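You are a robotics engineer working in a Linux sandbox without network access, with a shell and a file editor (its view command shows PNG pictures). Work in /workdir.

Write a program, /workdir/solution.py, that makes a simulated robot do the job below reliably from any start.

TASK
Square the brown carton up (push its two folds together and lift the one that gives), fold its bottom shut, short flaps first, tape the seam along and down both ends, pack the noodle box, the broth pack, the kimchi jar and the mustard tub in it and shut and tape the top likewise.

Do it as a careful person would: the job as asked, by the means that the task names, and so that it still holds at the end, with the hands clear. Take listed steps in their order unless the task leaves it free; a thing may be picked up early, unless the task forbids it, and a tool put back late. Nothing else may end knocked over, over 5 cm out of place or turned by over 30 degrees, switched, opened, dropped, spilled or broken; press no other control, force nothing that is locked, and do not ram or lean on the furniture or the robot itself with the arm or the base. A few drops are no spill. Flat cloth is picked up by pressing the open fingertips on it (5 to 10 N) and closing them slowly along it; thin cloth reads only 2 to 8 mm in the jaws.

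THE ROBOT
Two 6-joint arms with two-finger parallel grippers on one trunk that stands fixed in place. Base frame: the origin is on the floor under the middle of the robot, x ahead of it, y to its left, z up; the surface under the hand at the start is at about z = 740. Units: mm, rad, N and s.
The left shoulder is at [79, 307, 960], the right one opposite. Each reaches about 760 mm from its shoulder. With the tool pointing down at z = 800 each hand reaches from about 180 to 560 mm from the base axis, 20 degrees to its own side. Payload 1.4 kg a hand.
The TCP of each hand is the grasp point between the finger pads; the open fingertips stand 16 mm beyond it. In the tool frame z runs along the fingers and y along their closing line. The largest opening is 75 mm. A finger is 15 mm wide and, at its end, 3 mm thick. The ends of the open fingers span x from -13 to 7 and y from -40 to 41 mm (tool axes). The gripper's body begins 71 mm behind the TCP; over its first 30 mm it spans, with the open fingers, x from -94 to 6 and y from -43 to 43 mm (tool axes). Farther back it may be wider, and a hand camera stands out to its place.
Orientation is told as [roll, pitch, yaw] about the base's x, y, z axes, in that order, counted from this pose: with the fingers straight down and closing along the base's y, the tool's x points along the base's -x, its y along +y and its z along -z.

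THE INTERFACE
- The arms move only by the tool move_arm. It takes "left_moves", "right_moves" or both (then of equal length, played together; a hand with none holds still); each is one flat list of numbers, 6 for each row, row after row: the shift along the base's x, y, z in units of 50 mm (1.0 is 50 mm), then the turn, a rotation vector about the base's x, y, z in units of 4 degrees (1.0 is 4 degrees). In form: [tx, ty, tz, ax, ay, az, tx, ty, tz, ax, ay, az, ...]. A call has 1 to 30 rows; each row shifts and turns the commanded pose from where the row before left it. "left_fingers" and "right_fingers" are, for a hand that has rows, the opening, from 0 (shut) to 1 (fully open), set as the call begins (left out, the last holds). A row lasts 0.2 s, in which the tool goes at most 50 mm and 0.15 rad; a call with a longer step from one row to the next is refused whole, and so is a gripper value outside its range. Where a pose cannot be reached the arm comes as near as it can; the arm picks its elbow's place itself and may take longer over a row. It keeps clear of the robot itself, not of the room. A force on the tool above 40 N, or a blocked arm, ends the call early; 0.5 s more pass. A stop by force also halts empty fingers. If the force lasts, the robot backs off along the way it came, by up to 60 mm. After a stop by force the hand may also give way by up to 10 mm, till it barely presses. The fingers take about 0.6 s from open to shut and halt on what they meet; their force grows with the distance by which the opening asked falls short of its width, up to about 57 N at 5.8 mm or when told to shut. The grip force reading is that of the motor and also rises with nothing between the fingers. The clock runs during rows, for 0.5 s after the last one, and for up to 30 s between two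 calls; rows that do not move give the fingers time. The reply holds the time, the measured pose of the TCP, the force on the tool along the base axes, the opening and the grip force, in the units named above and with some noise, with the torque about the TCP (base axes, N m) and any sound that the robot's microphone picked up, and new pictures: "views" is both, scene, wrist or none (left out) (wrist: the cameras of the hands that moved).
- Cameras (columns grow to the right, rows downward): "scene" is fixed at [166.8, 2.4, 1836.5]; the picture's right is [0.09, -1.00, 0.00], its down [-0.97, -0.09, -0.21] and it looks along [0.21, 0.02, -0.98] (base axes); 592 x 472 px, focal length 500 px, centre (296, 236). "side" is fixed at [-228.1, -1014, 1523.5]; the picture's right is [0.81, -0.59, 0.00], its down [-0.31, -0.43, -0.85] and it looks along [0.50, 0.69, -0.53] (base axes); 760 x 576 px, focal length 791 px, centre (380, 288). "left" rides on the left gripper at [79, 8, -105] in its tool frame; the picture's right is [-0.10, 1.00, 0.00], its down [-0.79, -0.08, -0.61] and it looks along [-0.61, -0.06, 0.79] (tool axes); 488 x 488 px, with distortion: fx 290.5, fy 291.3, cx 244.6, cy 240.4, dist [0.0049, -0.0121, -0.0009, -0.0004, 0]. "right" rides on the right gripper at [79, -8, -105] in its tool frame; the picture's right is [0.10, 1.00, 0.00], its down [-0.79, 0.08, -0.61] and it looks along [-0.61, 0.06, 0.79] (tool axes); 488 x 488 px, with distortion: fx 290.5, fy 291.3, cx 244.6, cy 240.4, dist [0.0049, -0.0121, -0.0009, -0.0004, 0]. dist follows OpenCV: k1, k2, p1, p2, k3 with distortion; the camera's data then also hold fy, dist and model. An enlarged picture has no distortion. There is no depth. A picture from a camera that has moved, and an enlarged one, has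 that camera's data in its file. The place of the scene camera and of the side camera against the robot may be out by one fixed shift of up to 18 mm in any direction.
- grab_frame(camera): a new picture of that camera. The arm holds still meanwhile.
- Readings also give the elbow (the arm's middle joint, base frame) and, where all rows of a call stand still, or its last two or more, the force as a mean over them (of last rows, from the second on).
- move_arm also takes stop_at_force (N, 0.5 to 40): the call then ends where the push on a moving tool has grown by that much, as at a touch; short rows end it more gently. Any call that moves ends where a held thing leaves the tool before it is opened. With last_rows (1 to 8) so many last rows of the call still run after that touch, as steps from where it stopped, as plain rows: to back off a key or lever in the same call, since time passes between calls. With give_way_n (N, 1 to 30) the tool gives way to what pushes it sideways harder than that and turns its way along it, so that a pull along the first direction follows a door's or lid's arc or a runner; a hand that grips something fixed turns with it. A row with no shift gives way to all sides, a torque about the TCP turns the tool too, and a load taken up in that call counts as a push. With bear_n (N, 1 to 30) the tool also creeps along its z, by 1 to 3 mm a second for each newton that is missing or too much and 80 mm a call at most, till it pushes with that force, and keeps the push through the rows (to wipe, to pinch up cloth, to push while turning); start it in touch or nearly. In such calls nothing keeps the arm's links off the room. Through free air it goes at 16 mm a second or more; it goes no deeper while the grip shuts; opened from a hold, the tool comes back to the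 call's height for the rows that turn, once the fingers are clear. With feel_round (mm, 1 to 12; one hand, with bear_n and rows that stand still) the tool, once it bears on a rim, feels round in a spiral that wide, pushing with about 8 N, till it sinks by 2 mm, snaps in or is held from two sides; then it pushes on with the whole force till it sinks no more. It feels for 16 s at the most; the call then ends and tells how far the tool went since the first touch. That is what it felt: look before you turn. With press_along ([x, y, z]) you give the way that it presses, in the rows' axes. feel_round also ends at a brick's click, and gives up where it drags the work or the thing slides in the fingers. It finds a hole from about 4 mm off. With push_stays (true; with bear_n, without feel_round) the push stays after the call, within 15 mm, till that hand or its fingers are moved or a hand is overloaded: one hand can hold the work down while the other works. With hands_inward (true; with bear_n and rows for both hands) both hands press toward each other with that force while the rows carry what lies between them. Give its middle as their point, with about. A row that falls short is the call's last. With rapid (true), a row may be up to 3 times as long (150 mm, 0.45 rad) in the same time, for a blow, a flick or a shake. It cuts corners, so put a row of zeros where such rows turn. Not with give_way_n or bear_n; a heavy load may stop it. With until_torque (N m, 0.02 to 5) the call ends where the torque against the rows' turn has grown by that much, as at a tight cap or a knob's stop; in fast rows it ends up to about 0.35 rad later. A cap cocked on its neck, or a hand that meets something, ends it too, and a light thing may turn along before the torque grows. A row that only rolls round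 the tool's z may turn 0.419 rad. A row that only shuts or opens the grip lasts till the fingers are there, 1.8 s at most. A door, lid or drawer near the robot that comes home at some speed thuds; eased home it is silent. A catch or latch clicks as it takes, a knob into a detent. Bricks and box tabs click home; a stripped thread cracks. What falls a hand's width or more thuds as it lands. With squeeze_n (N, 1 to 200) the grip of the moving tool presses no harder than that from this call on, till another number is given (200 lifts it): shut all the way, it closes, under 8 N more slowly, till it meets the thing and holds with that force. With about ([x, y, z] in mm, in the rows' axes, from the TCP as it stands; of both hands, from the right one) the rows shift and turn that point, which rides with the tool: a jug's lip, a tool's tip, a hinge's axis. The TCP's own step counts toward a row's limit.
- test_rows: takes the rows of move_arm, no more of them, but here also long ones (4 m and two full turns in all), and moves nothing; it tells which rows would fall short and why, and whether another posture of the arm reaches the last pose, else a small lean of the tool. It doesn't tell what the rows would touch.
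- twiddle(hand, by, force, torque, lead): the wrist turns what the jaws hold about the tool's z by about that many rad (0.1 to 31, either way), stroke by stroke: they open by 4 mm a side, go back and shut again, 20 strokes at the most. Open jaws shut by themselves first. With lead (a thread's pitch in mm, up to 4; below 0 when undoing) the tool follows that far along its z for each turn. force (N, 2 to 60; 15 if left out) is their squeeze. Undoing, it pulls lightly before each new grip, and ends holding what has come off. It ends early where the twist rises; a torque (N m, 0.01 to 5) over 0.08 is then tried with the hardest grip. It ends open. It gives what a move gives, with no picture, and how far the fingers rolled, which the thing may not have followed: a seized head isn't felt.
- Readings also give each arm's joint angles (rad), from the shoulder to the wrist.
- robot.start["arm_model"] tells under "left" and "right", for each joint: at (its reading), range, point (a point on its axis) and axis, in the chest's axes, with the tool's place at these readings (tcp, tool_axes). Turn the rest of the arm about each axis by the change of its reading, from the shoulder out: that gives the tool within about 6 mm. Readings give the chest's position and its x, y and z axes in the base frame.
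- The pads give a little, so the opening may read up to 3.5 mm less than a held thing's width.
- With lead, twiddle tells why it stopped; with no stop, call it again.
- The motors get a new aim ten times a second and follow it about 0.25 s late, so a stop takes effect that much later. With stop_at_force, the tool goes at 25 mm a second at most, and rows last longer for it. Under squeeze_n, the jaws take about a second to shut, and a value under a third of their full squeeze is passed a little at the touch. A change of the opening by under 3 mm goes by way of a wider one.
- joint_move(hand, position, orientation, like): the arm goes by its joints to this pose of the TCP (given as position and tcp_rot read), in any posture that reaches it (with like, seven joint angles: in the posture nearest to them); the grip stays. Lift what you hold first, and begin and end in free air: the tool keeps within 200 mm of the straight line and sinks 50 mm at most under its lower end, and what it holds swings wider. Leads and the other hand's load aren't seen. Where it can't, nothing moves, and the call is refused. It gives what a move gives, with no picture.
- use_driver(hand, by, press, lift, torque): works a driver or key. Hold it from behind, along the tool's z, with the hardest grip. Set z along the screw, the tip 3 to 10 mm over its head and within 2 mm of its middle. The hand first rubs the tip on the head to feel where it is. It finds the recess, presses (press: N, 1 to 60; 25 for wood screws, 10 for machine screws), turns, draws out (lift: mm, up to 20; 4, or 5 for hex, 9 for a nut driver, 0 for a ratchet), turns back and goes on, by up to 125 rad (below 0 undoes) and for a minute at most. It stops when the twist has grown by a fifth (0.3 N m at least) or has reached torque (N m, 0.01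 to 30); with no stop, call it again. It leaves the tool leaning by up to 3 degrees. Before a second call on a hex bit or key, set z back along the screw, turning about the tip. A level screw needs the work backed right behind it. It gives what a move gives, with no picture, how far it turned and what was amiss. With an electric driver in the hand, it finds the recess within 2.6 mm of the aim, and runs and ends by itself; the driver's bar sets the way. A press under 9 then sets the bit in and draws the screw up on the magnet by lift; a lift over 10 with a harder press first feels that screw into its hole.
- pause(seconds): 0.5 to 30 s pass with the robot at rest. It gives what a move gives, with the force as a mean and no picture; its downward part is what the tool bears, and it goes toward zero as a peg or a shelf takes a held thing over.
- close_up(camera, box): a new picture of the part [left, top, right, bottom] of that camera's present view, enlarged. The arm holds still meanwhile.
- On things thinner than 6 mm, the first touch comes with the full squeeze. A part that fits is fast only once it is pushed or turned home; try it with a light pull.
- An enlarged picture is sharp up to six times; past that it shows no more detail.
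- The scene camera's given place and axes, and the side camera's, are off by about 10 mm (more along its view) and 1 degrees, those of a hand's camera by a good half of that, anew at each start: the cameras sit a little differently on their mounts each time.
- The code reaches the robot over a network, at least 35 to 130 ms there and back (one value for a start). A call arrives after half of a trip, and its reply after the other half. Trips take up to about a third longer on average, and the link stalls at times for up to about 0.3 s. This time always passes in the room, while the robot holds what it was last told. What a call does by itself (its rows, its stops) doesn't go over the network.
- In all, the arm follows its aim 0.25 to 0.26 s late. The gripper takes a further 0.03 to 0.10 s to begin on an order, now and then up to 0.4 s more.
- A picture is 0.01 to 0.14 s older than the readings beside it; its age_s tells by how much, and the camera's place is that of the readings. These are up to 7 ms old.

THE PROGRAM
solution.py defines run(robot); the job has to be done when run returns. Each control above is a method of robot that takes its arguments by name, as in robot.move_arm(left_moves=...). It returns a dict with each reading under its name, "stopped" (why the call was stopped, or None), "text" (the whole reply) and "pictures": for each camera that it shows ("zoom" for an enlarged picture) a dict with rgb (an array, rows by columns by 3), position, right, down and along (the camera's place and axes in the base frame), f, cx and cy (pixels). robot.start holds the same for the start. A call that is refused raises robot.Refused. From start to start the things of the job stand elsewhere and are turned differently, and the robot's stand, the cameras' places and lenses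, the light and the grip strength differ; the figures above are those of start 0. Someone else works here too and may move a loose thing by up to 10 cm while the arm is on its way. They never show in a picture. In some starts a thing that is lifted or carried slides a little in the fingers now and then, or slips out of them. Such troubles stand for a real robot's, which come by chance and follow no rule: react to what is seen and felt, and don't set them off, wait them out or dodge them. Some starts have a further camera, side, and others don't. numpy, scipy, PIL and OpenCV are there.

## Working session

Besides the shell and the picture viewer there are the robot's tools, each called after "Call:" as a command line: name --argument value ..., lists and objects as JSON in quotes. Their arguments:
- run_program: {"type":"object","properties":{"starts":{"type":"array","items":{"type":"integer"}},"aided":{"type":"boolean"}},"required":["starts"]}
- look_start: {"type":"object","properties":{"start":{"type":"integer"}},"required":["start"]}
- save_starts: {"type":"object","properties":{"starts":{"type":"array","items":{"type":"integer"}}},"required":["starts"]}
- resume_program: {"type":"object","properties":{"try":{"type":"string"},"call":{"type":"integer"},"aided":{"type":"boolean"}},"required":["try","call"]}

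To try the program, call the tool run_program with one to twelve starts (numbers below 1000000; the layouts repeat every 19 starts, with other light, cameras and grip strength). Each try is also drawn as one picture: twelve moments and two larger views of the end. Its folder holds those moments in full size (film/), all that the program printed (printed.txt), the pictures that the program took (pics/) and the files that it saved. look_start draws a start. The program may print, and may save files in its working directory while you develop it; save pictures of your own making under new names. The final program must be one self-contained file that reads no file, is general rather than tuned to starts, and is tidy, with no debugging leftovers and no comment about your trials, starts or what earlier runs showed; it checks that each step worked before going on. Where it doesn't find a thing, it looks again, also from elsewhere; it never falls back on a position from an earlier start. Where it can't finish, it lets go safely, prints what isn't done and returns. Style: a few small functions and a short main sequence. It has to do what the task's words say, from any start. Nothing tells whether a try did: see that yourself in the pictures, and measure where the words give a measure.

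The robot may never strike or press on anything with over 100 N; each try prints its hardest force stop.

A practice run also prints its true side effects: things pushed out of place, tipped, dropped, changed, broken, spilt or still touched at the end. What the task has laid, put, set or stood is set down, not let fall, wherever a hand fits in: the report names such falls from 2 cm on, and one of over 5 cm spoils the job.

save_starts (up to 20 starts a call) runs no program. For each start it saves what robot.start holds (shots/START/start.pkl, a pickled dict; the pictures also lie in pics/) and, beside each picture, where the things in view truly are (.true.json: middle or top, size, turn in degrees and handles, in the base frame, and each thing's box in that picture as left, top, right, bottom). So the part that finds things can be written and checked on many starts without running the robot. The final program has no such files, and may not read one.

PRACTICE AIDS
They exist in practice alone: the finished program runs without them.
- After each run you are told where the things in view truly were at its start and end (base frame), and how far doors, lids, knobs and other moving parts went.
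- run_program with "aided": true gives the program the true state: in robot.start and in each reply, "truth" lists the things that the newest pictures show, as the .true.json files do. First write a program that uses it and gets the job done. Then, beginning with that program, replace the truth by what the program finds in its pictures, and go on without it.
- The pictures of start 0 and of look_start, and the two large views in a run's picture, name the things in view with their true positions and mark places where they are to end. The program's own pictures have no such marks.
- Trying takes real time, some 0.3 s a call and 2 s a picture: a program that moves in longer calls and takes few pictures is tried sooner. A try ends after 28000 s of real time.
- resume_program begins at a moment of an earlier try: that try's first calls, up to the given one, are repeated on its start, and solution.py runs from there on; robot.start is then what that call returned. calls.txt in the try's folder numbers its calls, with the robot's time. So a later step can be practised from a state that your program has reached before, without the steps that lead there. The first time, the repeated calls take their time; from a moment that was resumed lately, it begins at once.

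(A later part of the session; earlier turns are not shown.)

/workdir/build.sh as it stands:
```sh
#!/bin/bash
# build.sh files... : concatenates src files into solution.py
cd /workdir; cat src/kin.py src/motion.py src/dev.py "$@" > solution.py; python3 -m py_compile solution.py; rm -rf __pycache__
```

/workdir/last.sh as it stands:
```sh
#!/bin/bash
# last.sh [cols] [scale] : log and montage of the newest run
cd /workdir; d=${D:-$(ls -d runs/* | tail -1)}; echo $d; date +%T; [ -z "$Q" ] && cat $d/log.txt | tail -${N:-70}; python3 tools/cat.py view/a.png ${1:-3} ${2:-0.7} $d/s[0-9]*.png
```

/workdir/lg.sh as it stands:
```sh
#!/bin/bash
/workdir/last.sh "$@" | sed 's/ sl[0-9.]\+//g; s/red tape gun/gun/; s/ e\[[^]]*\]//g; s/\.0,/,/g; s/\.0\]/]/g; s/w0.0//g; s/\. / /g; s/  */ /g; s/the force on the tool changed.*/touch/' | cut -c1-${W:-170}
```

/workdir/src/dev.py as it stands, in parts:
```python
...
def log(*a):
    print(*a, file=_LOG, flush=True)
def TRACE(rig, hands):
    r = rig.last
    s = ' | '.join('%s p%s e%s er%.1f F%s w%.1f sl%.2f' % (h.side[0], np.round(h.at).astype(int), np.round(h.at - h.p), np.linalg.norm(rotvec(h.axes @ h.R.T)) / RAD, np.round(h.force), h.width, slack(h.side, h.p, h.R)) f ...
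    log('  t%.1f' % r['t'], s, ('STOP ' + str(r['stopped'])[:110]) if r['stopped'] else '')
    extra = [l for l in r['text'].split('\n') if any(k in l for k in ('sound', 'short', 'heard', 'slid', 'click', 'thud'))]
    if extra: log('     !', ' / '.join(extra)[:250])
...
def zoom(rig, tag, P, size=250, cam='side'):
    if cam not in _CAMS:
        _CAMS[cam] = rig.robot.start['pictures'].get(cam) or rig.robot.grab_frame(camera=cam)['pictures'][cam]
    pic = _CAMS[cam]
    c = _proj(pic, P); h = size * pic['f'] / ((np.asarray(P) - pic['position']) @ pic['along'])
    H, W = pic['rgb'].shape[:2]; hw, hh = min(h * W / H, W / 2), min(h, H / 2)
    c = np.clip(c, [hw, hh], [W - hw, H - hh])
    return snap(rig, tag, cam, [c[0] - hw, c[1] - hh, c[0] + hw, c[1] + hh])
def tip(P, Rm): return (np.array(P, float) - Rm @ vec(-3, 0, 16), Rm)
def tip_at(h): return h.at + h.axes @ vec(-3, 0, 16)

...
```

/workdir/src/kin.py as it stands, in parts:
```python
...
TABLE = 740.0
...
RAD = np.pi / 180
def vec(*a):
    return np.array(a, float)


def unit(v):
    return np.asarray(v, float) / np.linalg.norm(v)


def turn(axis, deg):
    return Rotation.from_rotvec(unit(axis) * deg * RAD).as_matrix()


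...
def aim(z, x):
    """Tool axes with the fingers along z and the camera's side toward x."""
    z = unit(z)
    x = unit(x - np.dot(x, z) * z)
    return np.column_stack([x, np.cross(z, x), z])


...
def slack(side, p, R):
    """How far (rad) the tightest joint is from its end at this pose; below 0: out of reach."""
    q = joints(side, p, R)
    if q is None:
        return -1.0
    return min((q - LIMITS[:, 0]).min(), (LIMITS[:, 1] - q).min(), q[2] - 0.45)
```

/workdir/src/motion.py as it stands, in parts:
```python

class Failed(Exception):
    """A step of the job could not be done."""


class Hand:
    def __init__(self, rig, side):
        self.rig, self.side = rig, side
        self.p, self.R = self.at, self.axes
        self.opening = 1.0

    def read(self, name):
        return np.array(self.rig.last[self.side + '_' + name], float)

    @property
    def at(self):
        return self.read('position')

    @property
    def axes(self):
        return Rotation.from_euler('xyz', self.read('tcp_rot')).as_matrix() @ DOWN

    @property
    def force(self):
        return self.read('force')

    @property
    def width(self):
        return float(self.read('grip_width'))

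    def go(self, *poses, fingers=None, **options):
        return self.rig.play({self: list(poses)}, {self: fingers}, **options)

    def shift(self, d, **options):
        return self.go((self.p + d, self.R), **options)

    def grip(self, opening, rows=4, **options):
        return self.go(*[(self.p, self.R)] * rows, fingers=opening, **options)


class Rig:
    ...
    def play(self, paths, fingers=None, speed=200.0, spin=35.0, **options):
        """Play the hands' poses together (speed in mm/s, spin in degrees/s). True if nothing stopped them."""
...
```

Call:
run_program --starts '[6]' --aided true

```text
start 6: the program ran to its end; ended at 322 s after 365 calls; force stops 0; side effects: none; picture: runs/025_start6/film.png
truly, at the start (base frame, mm): brown carton middle [396.0, -35.0, 742.0], turned -90.0 degrees; noodle box middle [411.0, 259.0, 757.0], turned -8.0 degrees; brown carton inside top [346.0, -35.0, 818.0], turned -90.0 degrees; broth pack middle [429.0, 158.0, 772.0], turned -113.0 degrees; kimchi jar middle [604.0, 205.0, 770.0], turned -64.0 degrees; mustard tub middle [568.0, 332.0, 760.0], turned -113.0 degrees; brown carton front bottom flap middle [302.0, -35.0, 742.0], turned to 0.0 degrees (shut 90.0, open 0.0); brown carton left bottom flap middle [306.0, 0.0, 748.0], turned to 0.0 degrees (shut 90.0, open 0.0); brown carton back bottom flap middle [301.0, -185.0, 751.0], turned to 0.0 degrees (shut 90.0, open 0.0); brown carton left wall middle [396.0, 0.0, 748.0], turned to 2.0 degrees (shut 90.0, open 0.0); brown carton right bottom flap middle [305.0, -220.0, 744.0], turned to -0.0 degrees (shut 90.0, open 0.0); brown carton back wall middle [395.0, -185.0, 751.0], turned to 178.0 degrees (shut 90.0, open 0.0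); splash pan middle [375.0, 410.0, 749.0], turned -78.0 degrees; brown carton right wall middle [395.0, -221.0, 744.0], turned to 2.0 degrees (shut 90.0, open 0.0); brown carton left top flap middle [486.0, -1.0, 748.0], turned to 0.0 degrees (shut 90.0, open 0.0); brown carton front top flap middle [490.0, -36.0, 742.0], turned to 0.0 degrees (shut 90.0, open 0.0)
truly, at the end (base frame, mm): brown carton middle [457.0, -68.0, 742.0], turned -94.0 degrees; noodle box middle [411.0, 259.0, 757.0], turned -8.0 degrees; brown carton inside top [407.0, -64.0, 818.0], turned -94.0 degrees; broth pack middle [430.0, 161.0, 772.0], turned -113.0 degrees; kimchi jar middle [604.0, 205.0, 770.0], turned -64.0 degrees; mustard tub middle [568.0, 332.0, 760.0], turned -113.0 degrees; brown carton right bottom flap middle [354.0, -246.0, 744.0], turned to 0.0 degrees (shut 90.0, open 0.0); brown carton left bottom flap middle [369.0, -26.0, 748.0], turned to 0.3 degrees (shut 90.0, open 0.0); brown carton right wall middle [444.0, -252.0, 744.0], turned to 2.0 degrees (shut 90.0, open 0.0); brown carton back bottom flap middle [353.0, -211.0, 751.0], turned to 0.4 degrees (shut 90.0, open 0.0); brown carton back wall middle [446.0, -217.0, 751.0], turned to 178.0 degrees (shut 90.0, open 0.0); brown carton left wall middle [459.0, -32.0, 748.0], turned to 2.0 degrees (shut 90.0, open 0.0); brown carton front bottom flap middle [363.0, -61.0, 742.0], turned to 0.1 degrees (shut 90.0, open 0.0); red tape gun middle [491.0, -391.0, 769.0], turned -5.0 degrees; brown carton right top flap middle [534.0, -258.0, 744.0], turned to 0.0 degrees (shut 90.0, open 0.0); brown carton back top flap middle [540.0, -223.0, 751.0], turned to 0.1 degrees (shut 90.0, open 0.0)
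truly, parts that move: brown carton front bottom flap turns from 90 (shut) to 0 (open) degrees: 0 at the start, 0 to 0.2 on the way, 0.1 at the end; brown carton left bottom flap turns from 90 (shut) to 0 (open) degrees: 0 at the start, 0 to 0.3 on the way, 0.3 at the end; brown carton back bottom flap turns from 90 (shut) to 0 (open) degrees: 0 at the start, 0 to 0.4 on the way, 0.4 at the end; brown carton left wall turns from 90 (shut) to 0 (open) degrees: 2 at the start, 2 to 11.2 on the way, 2 at the end; brown carton right bottom flap turns from 90 (shut) to 0 (open) degrees: -0 at the start, -0 to 0.1 on the way, 0 at the end; brown carton back wall turns from 90 (shut) to 0 (open) degrees: 178 at the start, 168.9 to 178 on the way, 178 at the end; brown carton right wall turns from 90 (shut) to 0 (open) degrees: 2 at the start, 2 to 11.2 on the way, 2 at the end; brown carton left top flap turns from 90 (shut) to 0 (open) degrees: 0 at the start, 0 to 0 on the way, 0 at the end
```

```bash
cd /workdir && cat $(ls -d runs/* | tail -1)/log.txt | cut -c1-220
```

```text
left 0.38 4 3.7 [390.4  81.1 738.7] [-6.   5.3 15.8]
   (5.5, 16) angle 2.0 [398.0, -32.0, 749.0] k 14 F [-2.  6. 13.] [  1. -16.   0.] [-289.1 -289.1 -288.3 -287.4] 2.2 None
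   (9.5, 16) angle 11.1 [397.0, -30.0, 742.0] k 15 F [-3.  8. 14.] [  2. -15.   1.] [-286.4 -286.1 -284.9 -283.3] 2.6 None
   (7.5, 11) angle 2.0 [396.0, -29.0, 749.0] k 13 F [-5.  8. 16.] [  0. -11.  -1.] [-287.1 -286.9 -286.4 -285.6] 3.0 None
left 0.38 8 8.1 [399.7  62.  741. ] [-3.3  3.5 10.5]
   (5.5, 16) angle 2.0 [404.0, -55.0, 742.0] k 8 F [-2.  4. 14.] [ 0. -0. -1.] [-307.2 -306.8 -291.2 -280.3] 8.1 None
   (9.5, 16) angle 2.0 [410.0, -41.0, 749.0] k 20 F [-1. 10. 16.] [ -1. -14.  -0.] [-299.6 -297.7 -296.  -295. ] 7.8 None
   (7.5, 11) angle 2.0 [410.0, -55.0, 749.0] k 13 F [ 1.  7. 16.] [ -0. -10.   0.] [-313.  -312.4 -312.1 -311.2] 8.1 None
left 0.38 12 12.2 [394.4  58.8 740.5] [-5.4  7.4 16.4]
   (5.5, 16) angle 2.0 [416.0, -53.0, 749.0] k 15 F [-1. 10. 12.] [  0. -12.   2.] [-312.8 -310.8 -309.2 -307.4] 11.8 None
   (9.5, 16) angle 2.0 [423.0, -49.0, 749.0] k 19 F [-0. 10. 13.] [ -1. -14.  -0.] [-305.5 -304.8 -303.2 -301.8] 11.5 None
   (7.5, 11) angle 2.0 [422.0, -61.0, 748.0] k 11 F [-4.  8. 16.] [ 1. -9. -1.] [-318.1 -317.6 -316.5 -316.2] 11.5 None
left 0.25 7 5.9 [393.  53. 743.] [-3.4  4.1 14.9]
   (5.5, 16) angle 2.0 [430.0, -45.0, 749.0] k 18 F [ 0.  8. 14.] [ -1. -14.  -1.] [-302.4 -300.4 -299.5 -297.5] 5.5 None
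   (9.5, 16) angle 2.0 [439.0, -57.0, 742.0] k 15 F [1. 4. 8.] [ 1.  0. -2.] [-307.3 -275. ] 5.9 None
   (7.5, 11) angle 2.0 [440.0, -63.0, 749.0] k 13 F [-1.  8. 16.] [  1. -10.  -1.] [-318.3 -318.1 -317.1 -315.9] 5.9 None
left 0.25 13 12.9 [395.   52.5 741.7] [-3.1  4.9 14. ]
   (5.5, 16) angle 2.0 [450.0, -53.0, 749.0] k 17 F [-1. 10. 17.] [  0. -14.  -0.] [-307.8 -307.4 -306.  -304.2] 12.6 None
   (9.5, 16) angle 2.0 [456.0, -60.0, 748.0] k 13 F [-2.  8. 17.] [  0. -14.  -0.] [-316.7 -315.4 -313.  -311.2] 12.6 None
   (7.5, 11) angle 2.0 [458.0, -68.0, 742.0] k 11 F [-3.  8. 18.] [ 0.  1. -0.] [-320.9 -311.8 -284.9] 12.9 None
```

```bash
cd /workdir
cat > tools/lay.py <<'E'
import json,glob,numpy as np,cv2
ims=[]
for n in range(19):
    T={}
    for f in glob.glob(f'shots/{n}/pics/*.true.json'):
        for t in json.load(open(f))['things']: T[t['name']]=t
    s=0.3; W,H=int(1250*s),int(720*s); im=np.full((H,W,3),255,'u1')
    px=lambda p:(int((560-p[1])*s),int((800-p[0])*s))
    def box(c,sz,yaw,col,fill=1):
        a=np.radians(yaw);u=np.array([np.cos(a),np.sin(a)]);v=np.array([-u[1],u[0]])
        P=np.array([px(np.array(c[:2])+i*u*sz[0]/2+j*v*sz[1]/2) for i,j in((1,1),(1,-1),(-1,-1),(-1,1))])
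        cv2.fillPoly(im,[P],col) if fill else cv2.polylines(im,[P],1,col)
    box((10,0),(300,860),0,(200,200,200))
    c=T['brown carton'];a=np.radians(c['yaw']);u=np.array([np.cos(a),np.sin(a)])
    cc=np.array(c['centre'][:2])+75*u
    box(cc,(370,262),c['yaw'],(120,180,220))
    for k,t in T.items():
        if 'carton' in k and 'leaflet' not in k or 'size' not in t or 'centre' not in t: continue
        col={'noodle box':(90,90,90),'broth pack':(200,60,0),'kimchi jar':(0,0,220),'mustard tub':(0,200,230),'red tape gun':(80,80,255)}.get(k)
        box(t['centre'],t['size'],t['yaw'],col or (0,150,0),col is not None)
    for y in (300,-300): cv2.circle(im,px((60,y)),int(500*s),(255,150,255),1)
    cv2.line(im,px((0,0)),px((800,0)),(180,180,180))
    cv2.putText(im,'%d (%d,%d) %d'%(n,*cc,c['yaw']+90),(4,14),0,.45,(0,0,0)); cv2.rectangle(im,(0,0),(W-1,H-1),(0,0,0))
    ims.append(im)
ims.append(ims[0]*0)
cv2.imwrite('view/a.png',np.vstack([np.hstack(ims[i:i+4]) for i in range(0,20,4)]))
E
python3 tools/lay.py
```

```text
Traceback (most recent call last):
  File "/workdir/tools/lay.py", line 14, in <module>
    c=T['brown carton'];a=np.radians(c['yaw']);u=np.array([np.cos(a),np.sin(a)])
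      ~^^^^^^^^^^^^^^^^
KeyError: 'brown carton'
```

View /workdir/view/a.png

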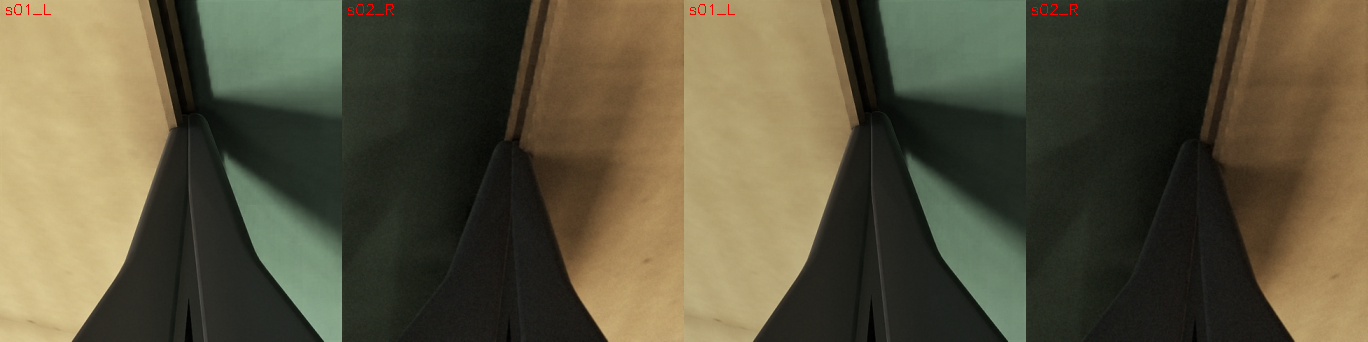

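```bash
cd /workdir && python3 - <<'E'
s=open('tools/lay.py').read()
s=s.replace("""    c=T['brown carton'];a=np.radians(c['yaw']);u=np.array([np.cos(a),np.sin(a)])
    cc=np.array(c['centre'][:2])+75*u
""","""    b=T['brown carton back wall']; ax=-np.array(b['axis'][:2]); c={'yaw':np.degrees(np.arctan2(ax[1],ax[0]))-90}
    a=np.radians(c['yaw']);u=np.array([np.cos(a),np.sin(a)]); cc=np.array(b['pivot'][:2])-185*u
    print(n,cc.round(),round(c['yaw']+90),[(k,t['centre'][:2],t['size'],t['yaw']) for k,t in T.items() if 'leaflet' in k or 'gun' in k])
""")
open('tools/lay.py','w').write(s)
E
python3 tools/lay.py | cut -c1-200 | sed 's/\.0//g'
```

```text
0 [ 426. -266.] -17 []
1 [ 377. -150.] 18 []
2 [ 391. -312.] 5 []
3 [ 350. -267.] 22 []
4 [ 399. -245.] -13 []
5 [ 445. -141.] 2 []
6 [ 395. -110.] 0 []
7 [ 450. -250.] 0 []
8 [321. -89.] 12 []
9 [ 452. -249.] 1 []
10 [ 450. -250.] 0 []
11 [ 312. -281.] -2 []
12 [ 523. -251.] 1 []
13 [ 438. -180.] -9 []
14 [ 434. -156.] 10 []
15 [ 350. -150.] 0 []
16 [ 310. -256.] 5 []
17 [ 280. -226.] 16 [('red tape gun', [366, -462], [307, 125, 58], -1)]
18 [ 325. -205.] 31 []
```

View /workdir/view/a.png

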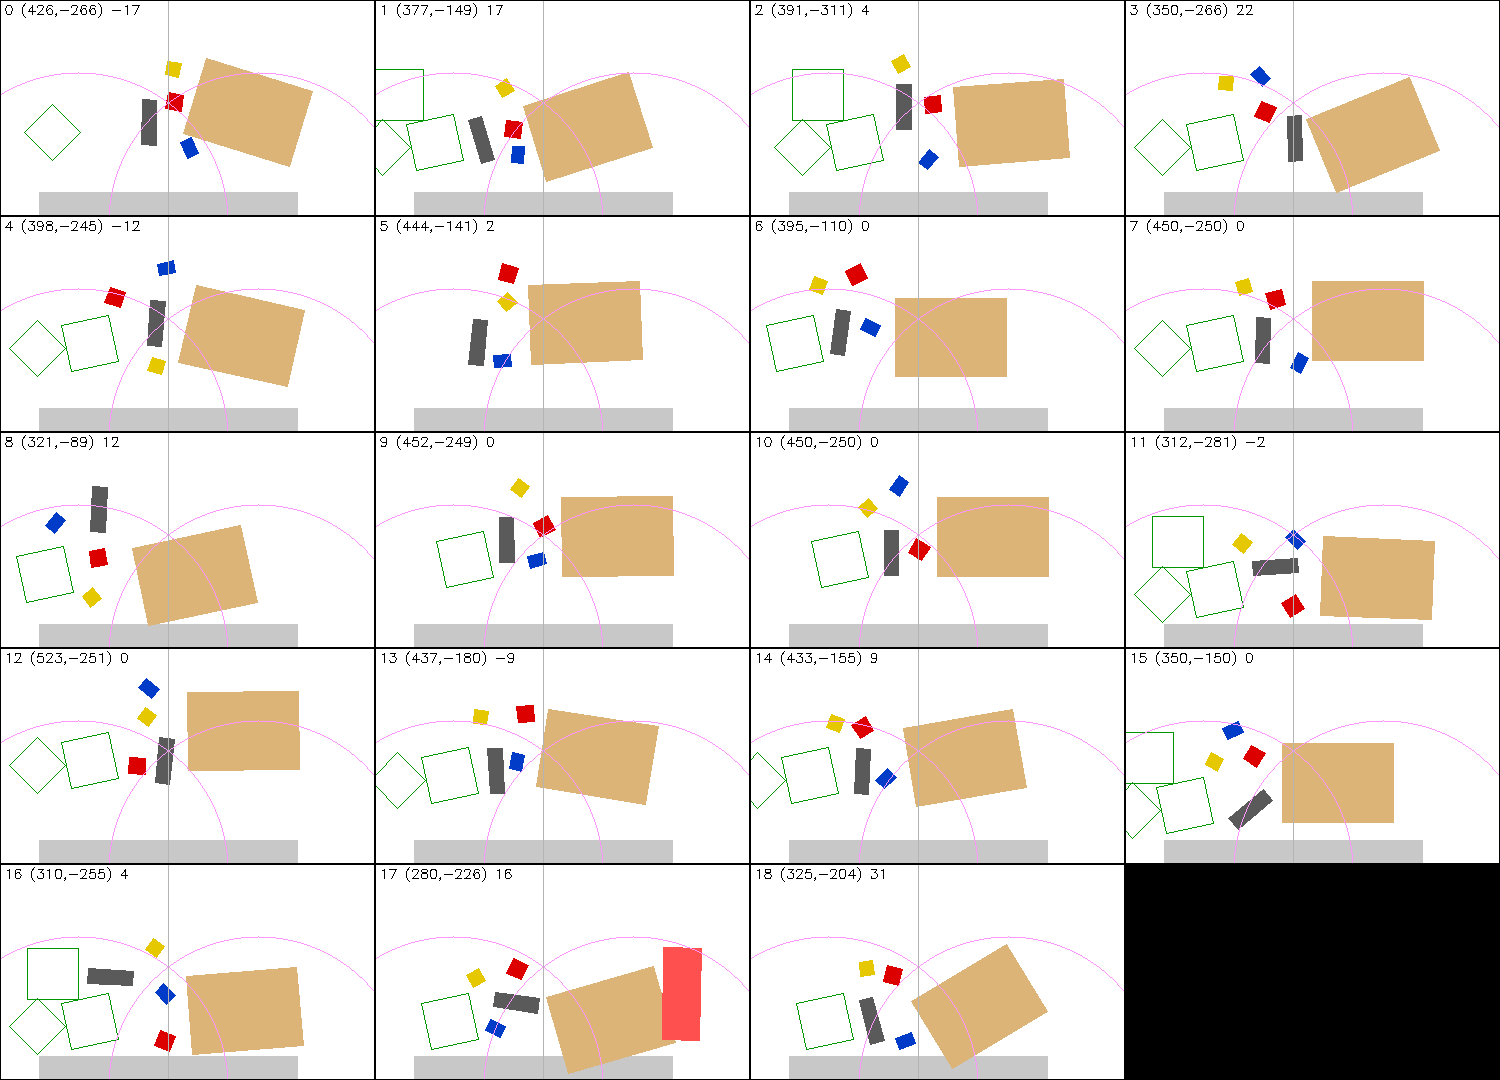

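```bash
cd /workdir && cat > tools/tapekin.py <<'E'
exec(open('src/kin.py').read())
def gunpose(roller, t, g):
    u = -Z*np.cos(g*RAD) - t*np.sin(g*RAD); v = Z*np.sin(g*RAD) - t*np.cos(g*RAD)
    G = np.column_stack([u, v, np.cross(u, v)])
    return roller - G@vec(234,-35,0), G
def tool(H, G, u0, beta, rev):
    z = vec(np.sin(beta*RAD), 0, -np.cos(beta*RAD))
    return H + G@vec(u0,0,0), G@aim(z, X if rev else -X)
def worst(S, top, al, beta, rev):
    t = turn(Z, al)@X; s = 9
    for a, d, g in ((-126,-50,10),(-126,12,10),(0,12,20),(126,12,55),(126,-50,55),(126,-50,25)):
        H, G = gunpose(vec(S[0],S[1],top+d)+a*t, t, g)
        s = min(s, slack('right', *tool(H, G, 55 if rev else 25, beta, rev)))
    return s
for rev in (0,1):
  for top in (859, 934):
    print('rev', rev, 'top', top)
    for S in ((310,-250),(310,-100),(400,-250),(400,-100),(500,-250),(500,-100)):
        out=[]
        for beta in (-30, 0, 25, 45, 60):
            sc=[(worst(S,top,al,beta,rev),al) for al in range(0,360,10)]
            ok=[a for s,a in sc if s>0.08]
            out.append('b%d:%s'%(beta, ('%d..%d(%.2f@%d)'%(ok[0],ok[-1],*max(sc))) if ok else '-'))
        print(S, '  '.join(out))
E
python3 tools/tapekin.py
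```

```text
rev 0 top 859
(310, -250) b-30:-  b0:-  b25:-  b45:-  b60:-
(310, -100) b-30:-  b0:-  b25:-  b45:-  b60:-
(400, -250) b-30:-  b0:-  b25:-  b45:-  b60:-
(400, -100) b-30:-  b0:-  b25:-  b45:-  b60:-
(500, -250) b-30:-  b0:-  b25:-  b45:-  b60:-
(500, -100) b-30:-  b0:-  b25:-  b45:-  b60:-
rev 0 top 934
(310, -250) b-30:-  b0:-  b25:-  b45:-  b60:-
(310, -100) b-30:-  b0:-  b25:-  b45:-  b60:-
(400, -250) b-30:-  b0:-  b25:-  b45:-  b60:-
(400, -100) b-30:-  b0:-  b25:-  b45:-  b60:-
(500, -250) b-30:-  b0:-  b25:-  b45:-  b60:-
(500, -100) b-30:-  b0:-  b25:-  b45:-  b60:-
rev 1 top 859
(310, -250) b-30:-  b0:-  b25:100..140(0.21@120)  b45:-  b60:-
(310, -100) b-30:-  b0:130..130(0.16@130)  b25:110..170(0.34@160)  b45:140..190(0.39@170)  b60:160..180(0.21@170)
(400, -250) b-30:-  b0:90..100(0.18@100)  b25:80..140(0.39@120)  b45:110..160(0.42@140)  b60:130..160(0.32@140)
(400, -100) b-30:-  b0:70..130(0.27@120)  b25:110..160(0.50@140)  b45:130..170(0.52@160)  b60:140..160(0.33@150)
(500, -250) b-30:-  b0:60..110(0.44@90)  b25:90..140(0.65@120)  b45:100..140(0.49@120)  b60:-
(500, -100) b-30:-  b0:90..130(0.49@110)  b25:110..160(0.69@140)  b45:120..140(0.48@130)  b60:-
rev 1 top 934
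(310, -250) b-30:-  b0:80..130(0.30@110)  b25:110..140(0.21@120)  b45:-  b60:-
(310, -100) b-30:-  b0:90..160(0.40@130)  b25:120..180(0.37@170)  b45:150..170(0.26@160)  b60:-
(400, -250) b-30:-  b0:60..130(0.45@100)  b25:90..150(0.44@130)  b45:120..140(0.35@130)  b60:-
(400, -100) b-30:-  b0:80..150(0.56@120)  b25:110..170(0.58@150)  b45:130..150(0.42@140)  b60:-
(500, -250) b-30:-  b0:60..130(0.64@90)  b25:90..140(0.66@120)  b45:110..110(0.37@110)  b60:-
(500, -100) b-30:-  b0:90..160(0.72@110)  b25:110..150(0.64@130)  b45:-  b60:-
```

```bash
cd /workdir
python3 - <<'E'
s=open('/workdir/src/motion.py').read()
s=s.replace('''class Failed(Exception):
    """A step of the job could not be done."""
''','''TIP = vec(-3, 0, 16)
WRIST = vec(-44, 0, -166)


class Failed(Exception):
    """A step of the job could not be done."""


def tip(P, R, force=None, point=TIP):
    """The pose to ask for so that the soft arm has its fingertip at P while it pushes with this force."""
    p = P - R @ point
    if force is None:
        return p, R
    wrist = p + R @ WRIST
    bend = Rotation.from_rotvec(np.cross(P - wrist, force) / 11000).as_matrix()
    return wrist + force / 3.0 + bend @ (p - wrist), bend @ R
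''')
s=s.replace('''    def go(self, *poses''','''    @property
    def tip(self):
        return self.at + self.axes @ TIP

    def settle(self, P, R, point=TIP, rounds=2):
        """Bring a point of the free tool exactly to P."""
        for _ in range(rounds):
            fix = R @ self.axes.T
            self.go((self.p + (P - R @ point) - self.at, fix @ self.R), speed=60)

    def touch(self, d, force=4):
        """Feel along d; True where the tool met something."""
        return not self.shift(d, speed=15, stop_at_force=force)

    def leave(self, d, **options):
        """Go by d into free air and take the measured pose as the asked one."""
        self.shift(d, **options)
        self.p, self.R = self.at, self.axes

    def go(self, *poses''')
open('/workdir/src/motion.py','w').write(s)
s=open('/workdir/src/dev.py').read()
s=s.replace("def tip(P, Rm): return (np.array(P, float) - Rm @ vec(-3, 0, 16), Rm)\n","")
open('/workdir/src/dev.py','w').write(s)
E
cat > exp/sq.py <<'E'
LONG, SHORT, HIGH, FLAP, CARD = 220.0, 150.0, 112.0, 75.0, 3.5

def arc(side, deg):
    """Where the right fold is, from where it lay, with the carton opened by deg."""
    return SHORT * ((np.cos(2 * RAD) - np.cos(deg * RAD)) * side + (np.sin(deg * RAD) - np.sin(2 * RAD)) * Z)

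def diagonal(side, deg):
    return unit((LONG + SHORT * np.cos(deg * RAD)) * side - SHORT * np.sin(deg * RAD) * Z)

def pry(rig, left_fold, side, RL, RR):
    L, R = rig.left, rig.right
    right_fold = left_fold - (LONG + SHORT) * side
    rig.play({L: [tip(left_fold + 10 * side + h * Z, RL) for h in (150, 22)], R: [tip(right_fold - 12 * side + h * Z, RR) for h in (150, 25)]}, {L: 4 / 75, R: 0})
    R.touch(-45 * Z)
    floor = R.tip[2]
    R.leave(20 * Z)
    L.touch(-45 * Z)
    L.grip(None, rows=10, bear_n=15, push_stays=True)
    P = right_fold - 12 * side
    for height in (8.3, 9.5, 7.0):
        P[2] = floor + height
        R.go(tip(P, RR), speed=60); R.settle(P, RR)
        R.touch(45 * side, 3)
        P0 = R.tip
        R.go(tip(P0, RR, 22 * side), speed=40)
        a = R.tip @ side
        R.go(*[tip(P0 + arc(side, d), RR, 22 * diagonal(side, d)) for d in (4, 7, 12, 20)], speed=20)
        log('height', height, 'adv', R.tip @ side - a, P0, R.tip, R.force)
        if R.tip @ side - a > 5.5: return P0
        R.go(tip(P0, RR, 10 * side), tip(P0 - 10 * side, RR), speed=40)
        R.leave(15 * Z)
        P = P0 - 10 * side

def run(robot):
    rig = Rig(robot); L, R = rig.left, rig.right
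    side = Y
    RL, RR = aim((0.3, -.38, -0.85), -X), aim((0.3, .38, -0.85), -X)
    P0 = pry(rig, vec(392, 75, TABLE), side, RL, RR)
    C = (392, -100, 800)
    zoom(rig, 'a20', C)
    R.go(*[tip(P0 + arc(side, d), RR, np.interp(d, (20, 40), (18, 7)) * diagonal(side, d)) for d in range(25, 71, 5)], speed=60)
    zoom(rig, 'a70', C)
    L.leave(8 * Z)
    zoom(rig, 'lift', C)
    s = -70 * side
    rig.play({L: [(L.p + s, L.R)], R: [(R.p + s, R.R)]}, speed=60)
    P0 = P0 + s
    R.go(*[tip(P0 + arc(side, d), RR, 5 * diagonal(side, d) - np.interp(d, (70, 90), (0, 8)) * Z) for d in range(75, 91, 5)], speed=60)
    zoom(rig, 'a90', C)
    L.leave(60 * side + 40 * Z); L.shift(100 * side + 120 * Z)
    zoom(rig, 'gone', C)
    def over(d): return tip(P0 + arc(side, d), RR, 9 * vec(0, np.cos((d + 15) * RAD), -np.sin((d + 15) * RAD)) * vec(1, -1 if 0 else 1, 1) * vec(1, 0, 1) + np.interp(d, (90, 140), (2.5, 0)) * side)
    R.go(*[over(d) for d in range(95, 136, 5)], speed=60)
    zoom(rig, 'a135', C)
    R.go(*[tip(P0 + arc(side, d), RR, -np.interp(d, (90, 135), (0, 5)) * Z) for d in range(130, 89, -5)], speed=60)
    zoom(rig, 'back', C)
    R.leave(40 * Z)
    zoom(rig, 'free', C)
E
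./build.sh exp/sq.py
```

```text
(no output)
```

Call:
run_program --starts '[6]' --aided true

```text
start 6: the program ran to its end; ended at 41 s after 28 calls; force stops 1, the hardest at 45 N; side effects: none; picture: runs/026_start6/film.png
truly, at the start (base frame, mm): brown carton middle [396.0, -35.0, 742.0], turned -90.0 degrees; noodle box middle [411.0, 259.0, 757.0], turned -8.0 degrees; brown carton inside top [346.0, -35.0, 818.0], turned -90.0 degrees; broth pack middle [429.0, 158.0, 772.0], turned -113.0 degrees; kimchi jar middle [604.0, 205.0, 770.0], turned -64.0 degrees; mustard tub middle [568.0, 332.0, 760.0], turned -113.0 degrees; brown carton front bottom flap middle [302.0, -35.0, 742.0], turned to 0.0 degrees (shut 90.0, open 0.0); brown carton left bottom flap middle [306.0, 0.0, 748.0], turned to 0.0 degrees (shut 90.0, open 0.0); brown carton back bottom flap middle [301.0, -185.0, 751.0], turned to 0.0 degrees (shut 90.0, open 0.0); brown carton left wall middle [396.0, 0.0, 748.0], turned to 2.0 degrees (shut 90.0, open 0.0); brown carton right bottom flap middle [305.0, -220.0, 744.0], turned to -0.0 degrees (shut 90.0, open 0.0); brown carton back wall middle [395.0, -185.0, 751.0], turned to 178.0 degrees (shut 90.0, open 0.0); splash pan middle [375.0, 410.0, 749.0], turned -78.0 degrees; brown carton right wall middle [395.0, -221.0, 744.0], turned to 2.0 degrees (shut 90.0, open 0.0); brown carton left top flap middle [486.0, -1.0, 748.0], turned to 0.0 degrees (shut 90.0, open 0.0); brown carton front top flap middle [490.0, -36.0, 742.0], turned to 0.0 degrees (shut 90.0, open 0.0)
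truly, at the end (base frame, mm): brown carton middle [396.0, -32.0, 742.0], turned -90.0 degrees; noodle box middle [411.0, 259.0, 757.0], turned -8.0 degrees; brown carton inside top [346.0, -32.0, 818.0], turned -90.0 degrees; broth pack middle [432.0, 171.0, 772.0], turned -123.0 degrees; kimchi jar middle [604.0, 205.0, 770.0], turned -64.0 degrees; mustard tub middle [568.0, 332.0, 760.0], turned -113.0 degrees; brown carton back wall middle [395.0, -169.0, 805.0], turned to 156.6 degrees (shut 90.0, open 0.0); brown carton back bottom flap middle [301.0, -169.0, 805.0], turned to 0.0 degrees (shut 90.0, open 0.0); brown carton right wall middle [394.0, -212.0, 772.0], turned to 23.4 degrees (shut 90.0, open 0.0); brown carton back top flap middle [488.0, -170.0, 805.0], turned to 0.0 degrees (shut 90.0, open 0.0); brown carton right bottom flap middle [304.0, -211.0, 772.0], turned to -0.0 degrees (shut 90.0, open 0.0); brown carton right top flap middle [484.0, -212.0, 772.0], turned to -0.0 degrees (shut 90.0, open 0.0); splash pan middle [375.0, 410.0, 749.0], turned -78.0 degrees; red tape gun middle [490.0, -385.0, 769.0], turned -1.0 degrees; brown carton left wall middle [396.0, 10.0, 775.0], turned to 23.4 degrees (shut 90.0, open 0.0); brown carton left bottom flap middle [306.0, 11.0, 775.0], turned to 0.0 degrees (shut 90.0, open 0.0)
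truly, parts that move: brown carton front bottom flap turns from 90 (shut) to 0 (open) degrees: 0 at the start, 0 to 0.1 on the way, 0 at the end; brown carton left bottom flap turns from 90 (shut) to 0 (open) degrees: 0 at the start, 0 to 0 on the way, 0 at the end; brown carton back bottom flap turns from 90 (shut) to 0 (open) degrees: 0 at the start, 0 to 0 on the way, 0 at the end; brown carton left wall turns from 90 (shut) to 0 (open) degrees: 2 at the start, 2 to 71.9 on the way, 23.4 at the end; brown carton right bottom flap turns from 90 (shut) to 0 (open) degrees: -0 at the start, -0 to -0 on the way, -0 at the end; brown carton back wall turns from 90 (shut) to 0 (open) degrees: 178 at the start, 108.1 to 178 on the way, 156.6 at the end; brown carton right wall turns from 90 (shut) to 0 (open) degrees: 2 at the start, 2 to 71.9 on the way, 23.4 at the end; brown carton left top flap turns from 90 (shut) to 0 (open) degrees: 0 at the start, 0 to 0 on the way, 0 at the end
```

```bash
cd /workdir && ./lg.sh 4 0.45 | sed 's/lB=.*brown carton/c/; s/ gun.*//'
```

```text
runs/026_start6
20:50:53
 t3.0 l p[384 92 775] er0.1 F[-0 0 1.] w4.1 | r p[ 385 -313 777] er0.3 F[0 0 1.] 
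 t5.3 r p[ 384 -313 759] er0.1 F[ 1 -1 1.] STOP stopped in row 8 (right hand): touch
 t6.1 r p[ 384 -313 778] er0.1 F[-0 1 -1.] 
 t8.4 l p[386 90 755] er0.8 F[ 0 -0 0.] w4.1 STOP stopped in row 9 (left hand): touch
 t11.0 l p[390 85 751] er1.3 F[-7 6 17.] w3.7 
 t11.8 r p[ 384 -312 768] er0.1 F[0 0 2.] 
 t12.9 r p[ 385 -313 767] er0.1 F[-1 0 1.] 
 t13.9 r p[ 385 -313 767] er0.2 F[ 1 0 -0.] 
 t15.8 r p[ 384 -305 767] er0.9 F[1 0 0.] STOP stopped in row 6 (right hand): touch
 t18.0 r p[ 396 -293 776] er15.7 F[ 1 -18 1.] 
 t21.1 r p[ 396 -280 823] er13.6 F[ -1 -16 4.] 
height 8.3 adv 13.10818378737514 [ 391.6 -299.1 753.4] [ 404.9 -272.8 810.7] [ -0.8 -16.5 4 ]
TRUTH a20 rW=24 lW=24 bW=156 c [402, -29, 742] yaw-88.0 tilt0
 t25.0 r p[ 384 -197 904] er1.4 F[ 0 -3 2.] 
TRUTH a70 rW=72 lW=72 bW=108 c [397, -33, 743] yaw-91.0 tilt1
 t25.9 l p[388 92 754] er1.2 F[ 2 2 -2.] w3.7 
TRUTH lift rW=71 lW=71 bW=109 c [396, -31, 743] yaw-90.0 tilt0
 t27.4 l p[388 90 753] er8.7 F[-2 2 5.] w3.7 | r p[ 383 -227 904] er1.9 F[ 1 -2 0.] STOP stopped in row 5 (left hand): the force on the tool passed its limit at 45 N (the
 t29.2 r p[ 382 -221 905] er0.8 F[2 0 0.] 
TRUTH a90 rW=23 lW=23 bW=157 c [396, -32, 742] yaw-90.0 tilt0
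 t30.3 l p[387 147 792] er7.3 F[ 1 -0 -1.] w4.1 
 t31.7 l p[387 246 908] er0.3 F[ 0 -0 -1.] w4.1 
TRUTH gone rW=23 lW=23 bW=157 rB=-0 fB=0 bB=0 rT=-0 bT=0 brown carton [396, -32, 742] yaw-90.0 tilt0
 t35.8 r p[ 383 -120 863] er0.8 F[ 0 -0 1.] 
TRUTH a135 rW=23 lW=23 bW=157 c [396, -32, 742] yaw-90.0 tilt0
 t40.1 r p[ 386 -221 908] er1.2 F[-1 -0 1.] 
TRUTH back rW=23 lW=23 bW=157 rB=-0 fB=0 bB=0 rT=-0 bT=0 brown carton [396, -32, 742] yaw-90.0 tilt0
 t41.0 r p[ 385 -222 947] er1.3 F[-0 -0 0.] 
TRUTH free rW=23 lW=23 bW=157 c [396, -32, 742] yaw-90.0 tilt0
(518, 1368, 3)
```

View /workdir/view/a.png

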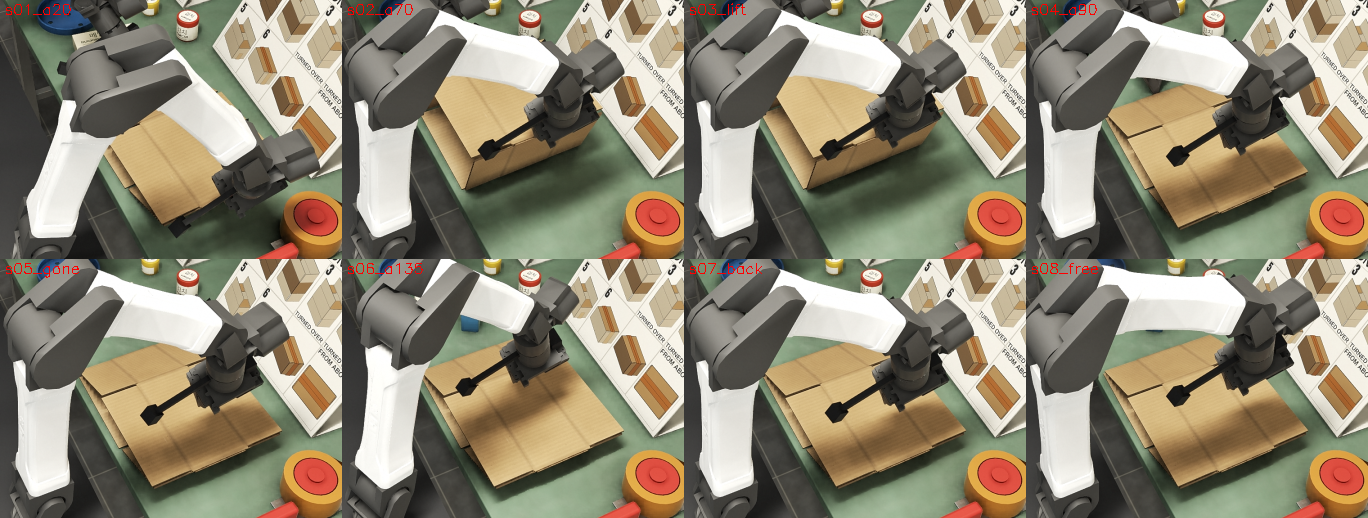

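```bash
cd /workdir
python3 - <<'E'
s=open('/workdir/src/dev.py').read()
s=s.replace("    extra = [l for l","    with open('q.pkl', 'ab') as f: pickle.dump([(h.side, h.p, h.R, h.at, h.axes, h.force, h.read('torque'), bool(r['stopped'])) for h in hands], f)\n    extra = [l for l")
open('/workdir/src/dev.py','w').write(s)
s=open('/workdir/exp/sq.py').read()
s=s.replace("L.leave(8 * Z)","L.leave(20 * Z)")
s=s.replace("L.leave(60 * side + 40 * Z); L.shift(100 * side + 120 * Z)","L.leave(25 * side + 40 * Z); L.shift(100 * side + 120 * Z)")
s=s.replace("""    def over(d): return tip(P0 + arc(side, d), RR, 9 * vec(0, np.cos((d + 15) * RAD), -np.sin((d + 15) * RAD)) * vec(1, -1 if 0 else 1, 1) * vec(1, 0, 1) + np.interp(d, (90, 140), (2.5, 0)) * side)
""","""    def over(d): return tip(P0 + arc(side, d), RR, -np.interp(d, (90, 140), (8, 4)) * Z + np.interp(d, (90, 140), (2.5, 0)) * side)
""")
s=s.replace("    zoom(rig, 'a135', C)\n","    zoom(rig, 'a135', C)\n    robot.pause(seconds=6)\n")
open('/workdir/exp/sq.py','w').write(s)
E
./build.sh exp/sq.py
```

```text
(no output)
```

Call:
run_program --starts '[6]' --aided true

```text
start 6: the program ran to its end; ended at 47 s after 29 calls; force stops 0; side effects: none; picture: runs/027_start6/film.png
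truly, at the start (base frame, mm): brown carton middle [396.0, -35.0, 742.0], turned -90.0 degrees; noodle box middle [411.0, 259.0, 757.0], turned -8.0 degrees; brown carton inside top [346.0, -35.0, 818.0], turned -90.0 degrees; broth pack middle [429.0, 158.0, 772.0], turned -113.0 degrees; kimchi jar middle [604.0, 205.0, 770.0], turned -64.0 degrees; mustard tub middle [568.0, 332.0, 760.0], turned -113.0 degrees; brown carton front bottom flap middle [302.0, -35.0, 742.0], turned to 0.0 degrees (shut 90.0, open 0.0); brown carton left bottom flap middle [306.0, 0.0, 748.0], turned to 0.0 degrees (shut 90.0, open 0.0); brown carton back bottom flap middle [301.0, -185.0, 751.0], turned to 0.0 degrees (shut 90.0, open 0.0); brown carton left wall middle [396.0, 0.0, 748.0], turned to 2.0 degrees (shut 90.0, open 0.0); brown carton right bottom flap middle [305.0, -220.0, 744.0], turned to -0.0 degrees (shut 90.0, open 0.0); brown carton back wall middle [395.0, -185.0, 751.0], turned to 178.0 degrees (shut 90.0, open 0.0); splash pan middle [375.0, 410.0, 749.0], turned -78.0 degrees; brown carton right wall middle [395.0, -221.0, 744.0], turned to 2.0 degrees (shut 90.0, open 0.0); brown carton left top flap middle [486.0, -1.0, 748.0], turned to 0.0 degrees (shut 90.0, open 0.0); brown carton front top flap middle [490.0, -36.0, 742.0], turned to 0.0 degrees (shut 90.0, open 0.0)
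truly, at the end (base frame, mm): brown carton middle [391.0, -97.0, 742.0], turned -89.0 degrees; noodle box middle [411.0, 259.0, 757.0], turned -8.0 degrees; brown carton inside top [342.0, -97.0, 818.0], turned -89.0 degrees; broth pack middle [432.0, 161.0, 772.0], turned -112.0 degrees; kimchi jar middle [604.0, 205.0, 770.0], turned -64.0 degrees; mustard tub middle [568.0, 332.0, 760.0], turned -113.0 degrees; brown carton right wall middle [392.0, -210.0, 819.0], turned to 88.6 degrees (shut 90.0, open 0.0); brown carton back wall middle [391.0, -100.0, 895.0], turned to 91.4 degrees (shut 90.0, open 0.0); brown carton right bottom flap middle [302.0, -211.0, 818.0], turned to -0.0 degrees (shut 90.0, open 0.0); brown carton back bottom flap middle [297.0, -101.0, 895.0], turned to 0.0 degrees (shut 90.0, open 0.0); brown carton right top flap middle [482.0, -209.0, 818.0], turned to -0.0 degrees (shut 90.0, open 0.0); brown carton left wall middle [390.0, 14.0, 819.0], turned to 88.6 degrees (shut 90.0, open 0.0); brown carton back top flap middle [485.0, -99.0, 895.0], turned to 0.0 degrees (shut 90.0, open 0.0); brown carton left bottom flap middle [300.0, 13.0, 819.0], turned to 0.0 degrees (shut 90.0, open 0.0); brown carton left top flap middle [480.0, 14.0, 819.0], turned to 0.0 degrees (shut 90.0, open 0.0); brown carton front bottom flap middle [297.0, -97.0, 742.0], turned to 0.0 degrees (shut 90.0, open 0.0)
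truly, parts that move: brown carton front bottom flap turns from 90 (shut) to 0 (open) degrees: 0 at the start, 0 to 0.1 on the way, 0 at the end; brown carton left bottom flap turns from 90 (shut) to 0 (open) degrees: 0 at the start, 0 to 0 on the way, 0 at the end; brown carton back bottom flap turns from 90 (shut) to 0 (open) degrees: 0 at the start, 0 to 0 on the way, 0 at the end; brown carton left wall turns from 90 (shut) to 0 (open) degrees: 2 at the start, 2 to 134 on the way, 88.6 at the end; brown carton right bottom flap turns from 90 (shut) to 0 (open) degrees: -0 at the start, -0 to -0 on the way, -0 at the end; brown carton back wall turns from 90 (shut) to 0 (open) degrees: 178 at the start, 46 to 178 on the way, 91.4 at the end; brown carton right wall turns from 90 (shut) to 0 (open) degrees: 2 at the start, 2 to 134 on the way, 88.6 at the end; brown carton left top flap turns from 90 (shut) to 0 (open) degrees: 0 at the start, 0 to 0 on the way, 0 at the end
```

```bash
cd /workdir && N=22 ./lg.sh 4 0.45 | sed 's/lB=.*brown carton/c/; s/ gun.*//'
```

```text
runs/027_start6
20:53:32
 t13.2 r p[ 384 -313 767] er0.3 F[-1 1 1.] 
 t15.0 r p[ 386 -305 766] er0.8 F[-0 -0 0.] STOP stopped in row 6 (right hand): touch
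 t17.2 r p[ 398 -294 775] er16.3 F[ 1 -16 1.] 
 t20.1 r p[ 399 -282 822] er14.1 F[ -1 -17 5.] 
height 8.3 adv 12.602116979853122 [ 393.4 -299.6 753 ] [ 407.5 -274.9 810 ] [ -0.6 -16.8 4.6]
TRUTH a20 rW=24 lW=24 bW=156 c [402, -32, 742] yaw-88.0 tilt0
 t24.1 r p[ 387 -198 904] er1.6 F[ 0 -3 2.] 
TRUTH a70 rW=72 lW=72 bW=108 c [398, -35, 743] yaw-90.0 tilt1
 t25.0 l p[384 93 763] er1.6 F[-0 2 -2.] w4.1 
TRUTH lift rW=72 lW=72 bW=108 c [392, -29, 748] yaw-89.0 tilt2
 t26.9 l p[385 25 762] er0.5 F[-0 3 -2.] w3.7 | r p[ 385 -266 905] er1.6 F[-0 -1 -1.] 
 t28.3 r p[ 385 -224 911] er0.4 F[-1 -2 8.] 
TRUTH a90 rW=89 lW=89 bW=91 c [392, -98, 747] yaw-89.0 tilt3
 t29.4 l p[388 43 806] er1.7 F[ 2 -1 -1.] w4.1 
 t30.8 l p[389 143 923] er0.2 F[-1 -0 -2.] w4.1 
TRUTH gone rW=86 lW=86 bW=94 c [392, -96, 742] yaw-89.0 tilt0
 t35.0 r p[ 388 -119 866] er1.0 F[ 0 -1 1.] 
TRUTH a135 rW=134 lW=134 bW=46 c [392, -98, 742] yaw-89.0 tilt0
 t45.8 r p[ 388 -223 910] er0.4 F[-0 -1 -1.] 
TRUTH back rW=89 lW=89 bW=91 c [391, -97, 742] yaw-89.0 tilt0
 t46.7 r p[ 386 -224 949] er0.6 F[-1 1 -1.] 
TRUTH free rW=89 lW=89 bW=91 c [391, -97, 742] yaw-89.0 tilt0
(518, 1368, 3)
```

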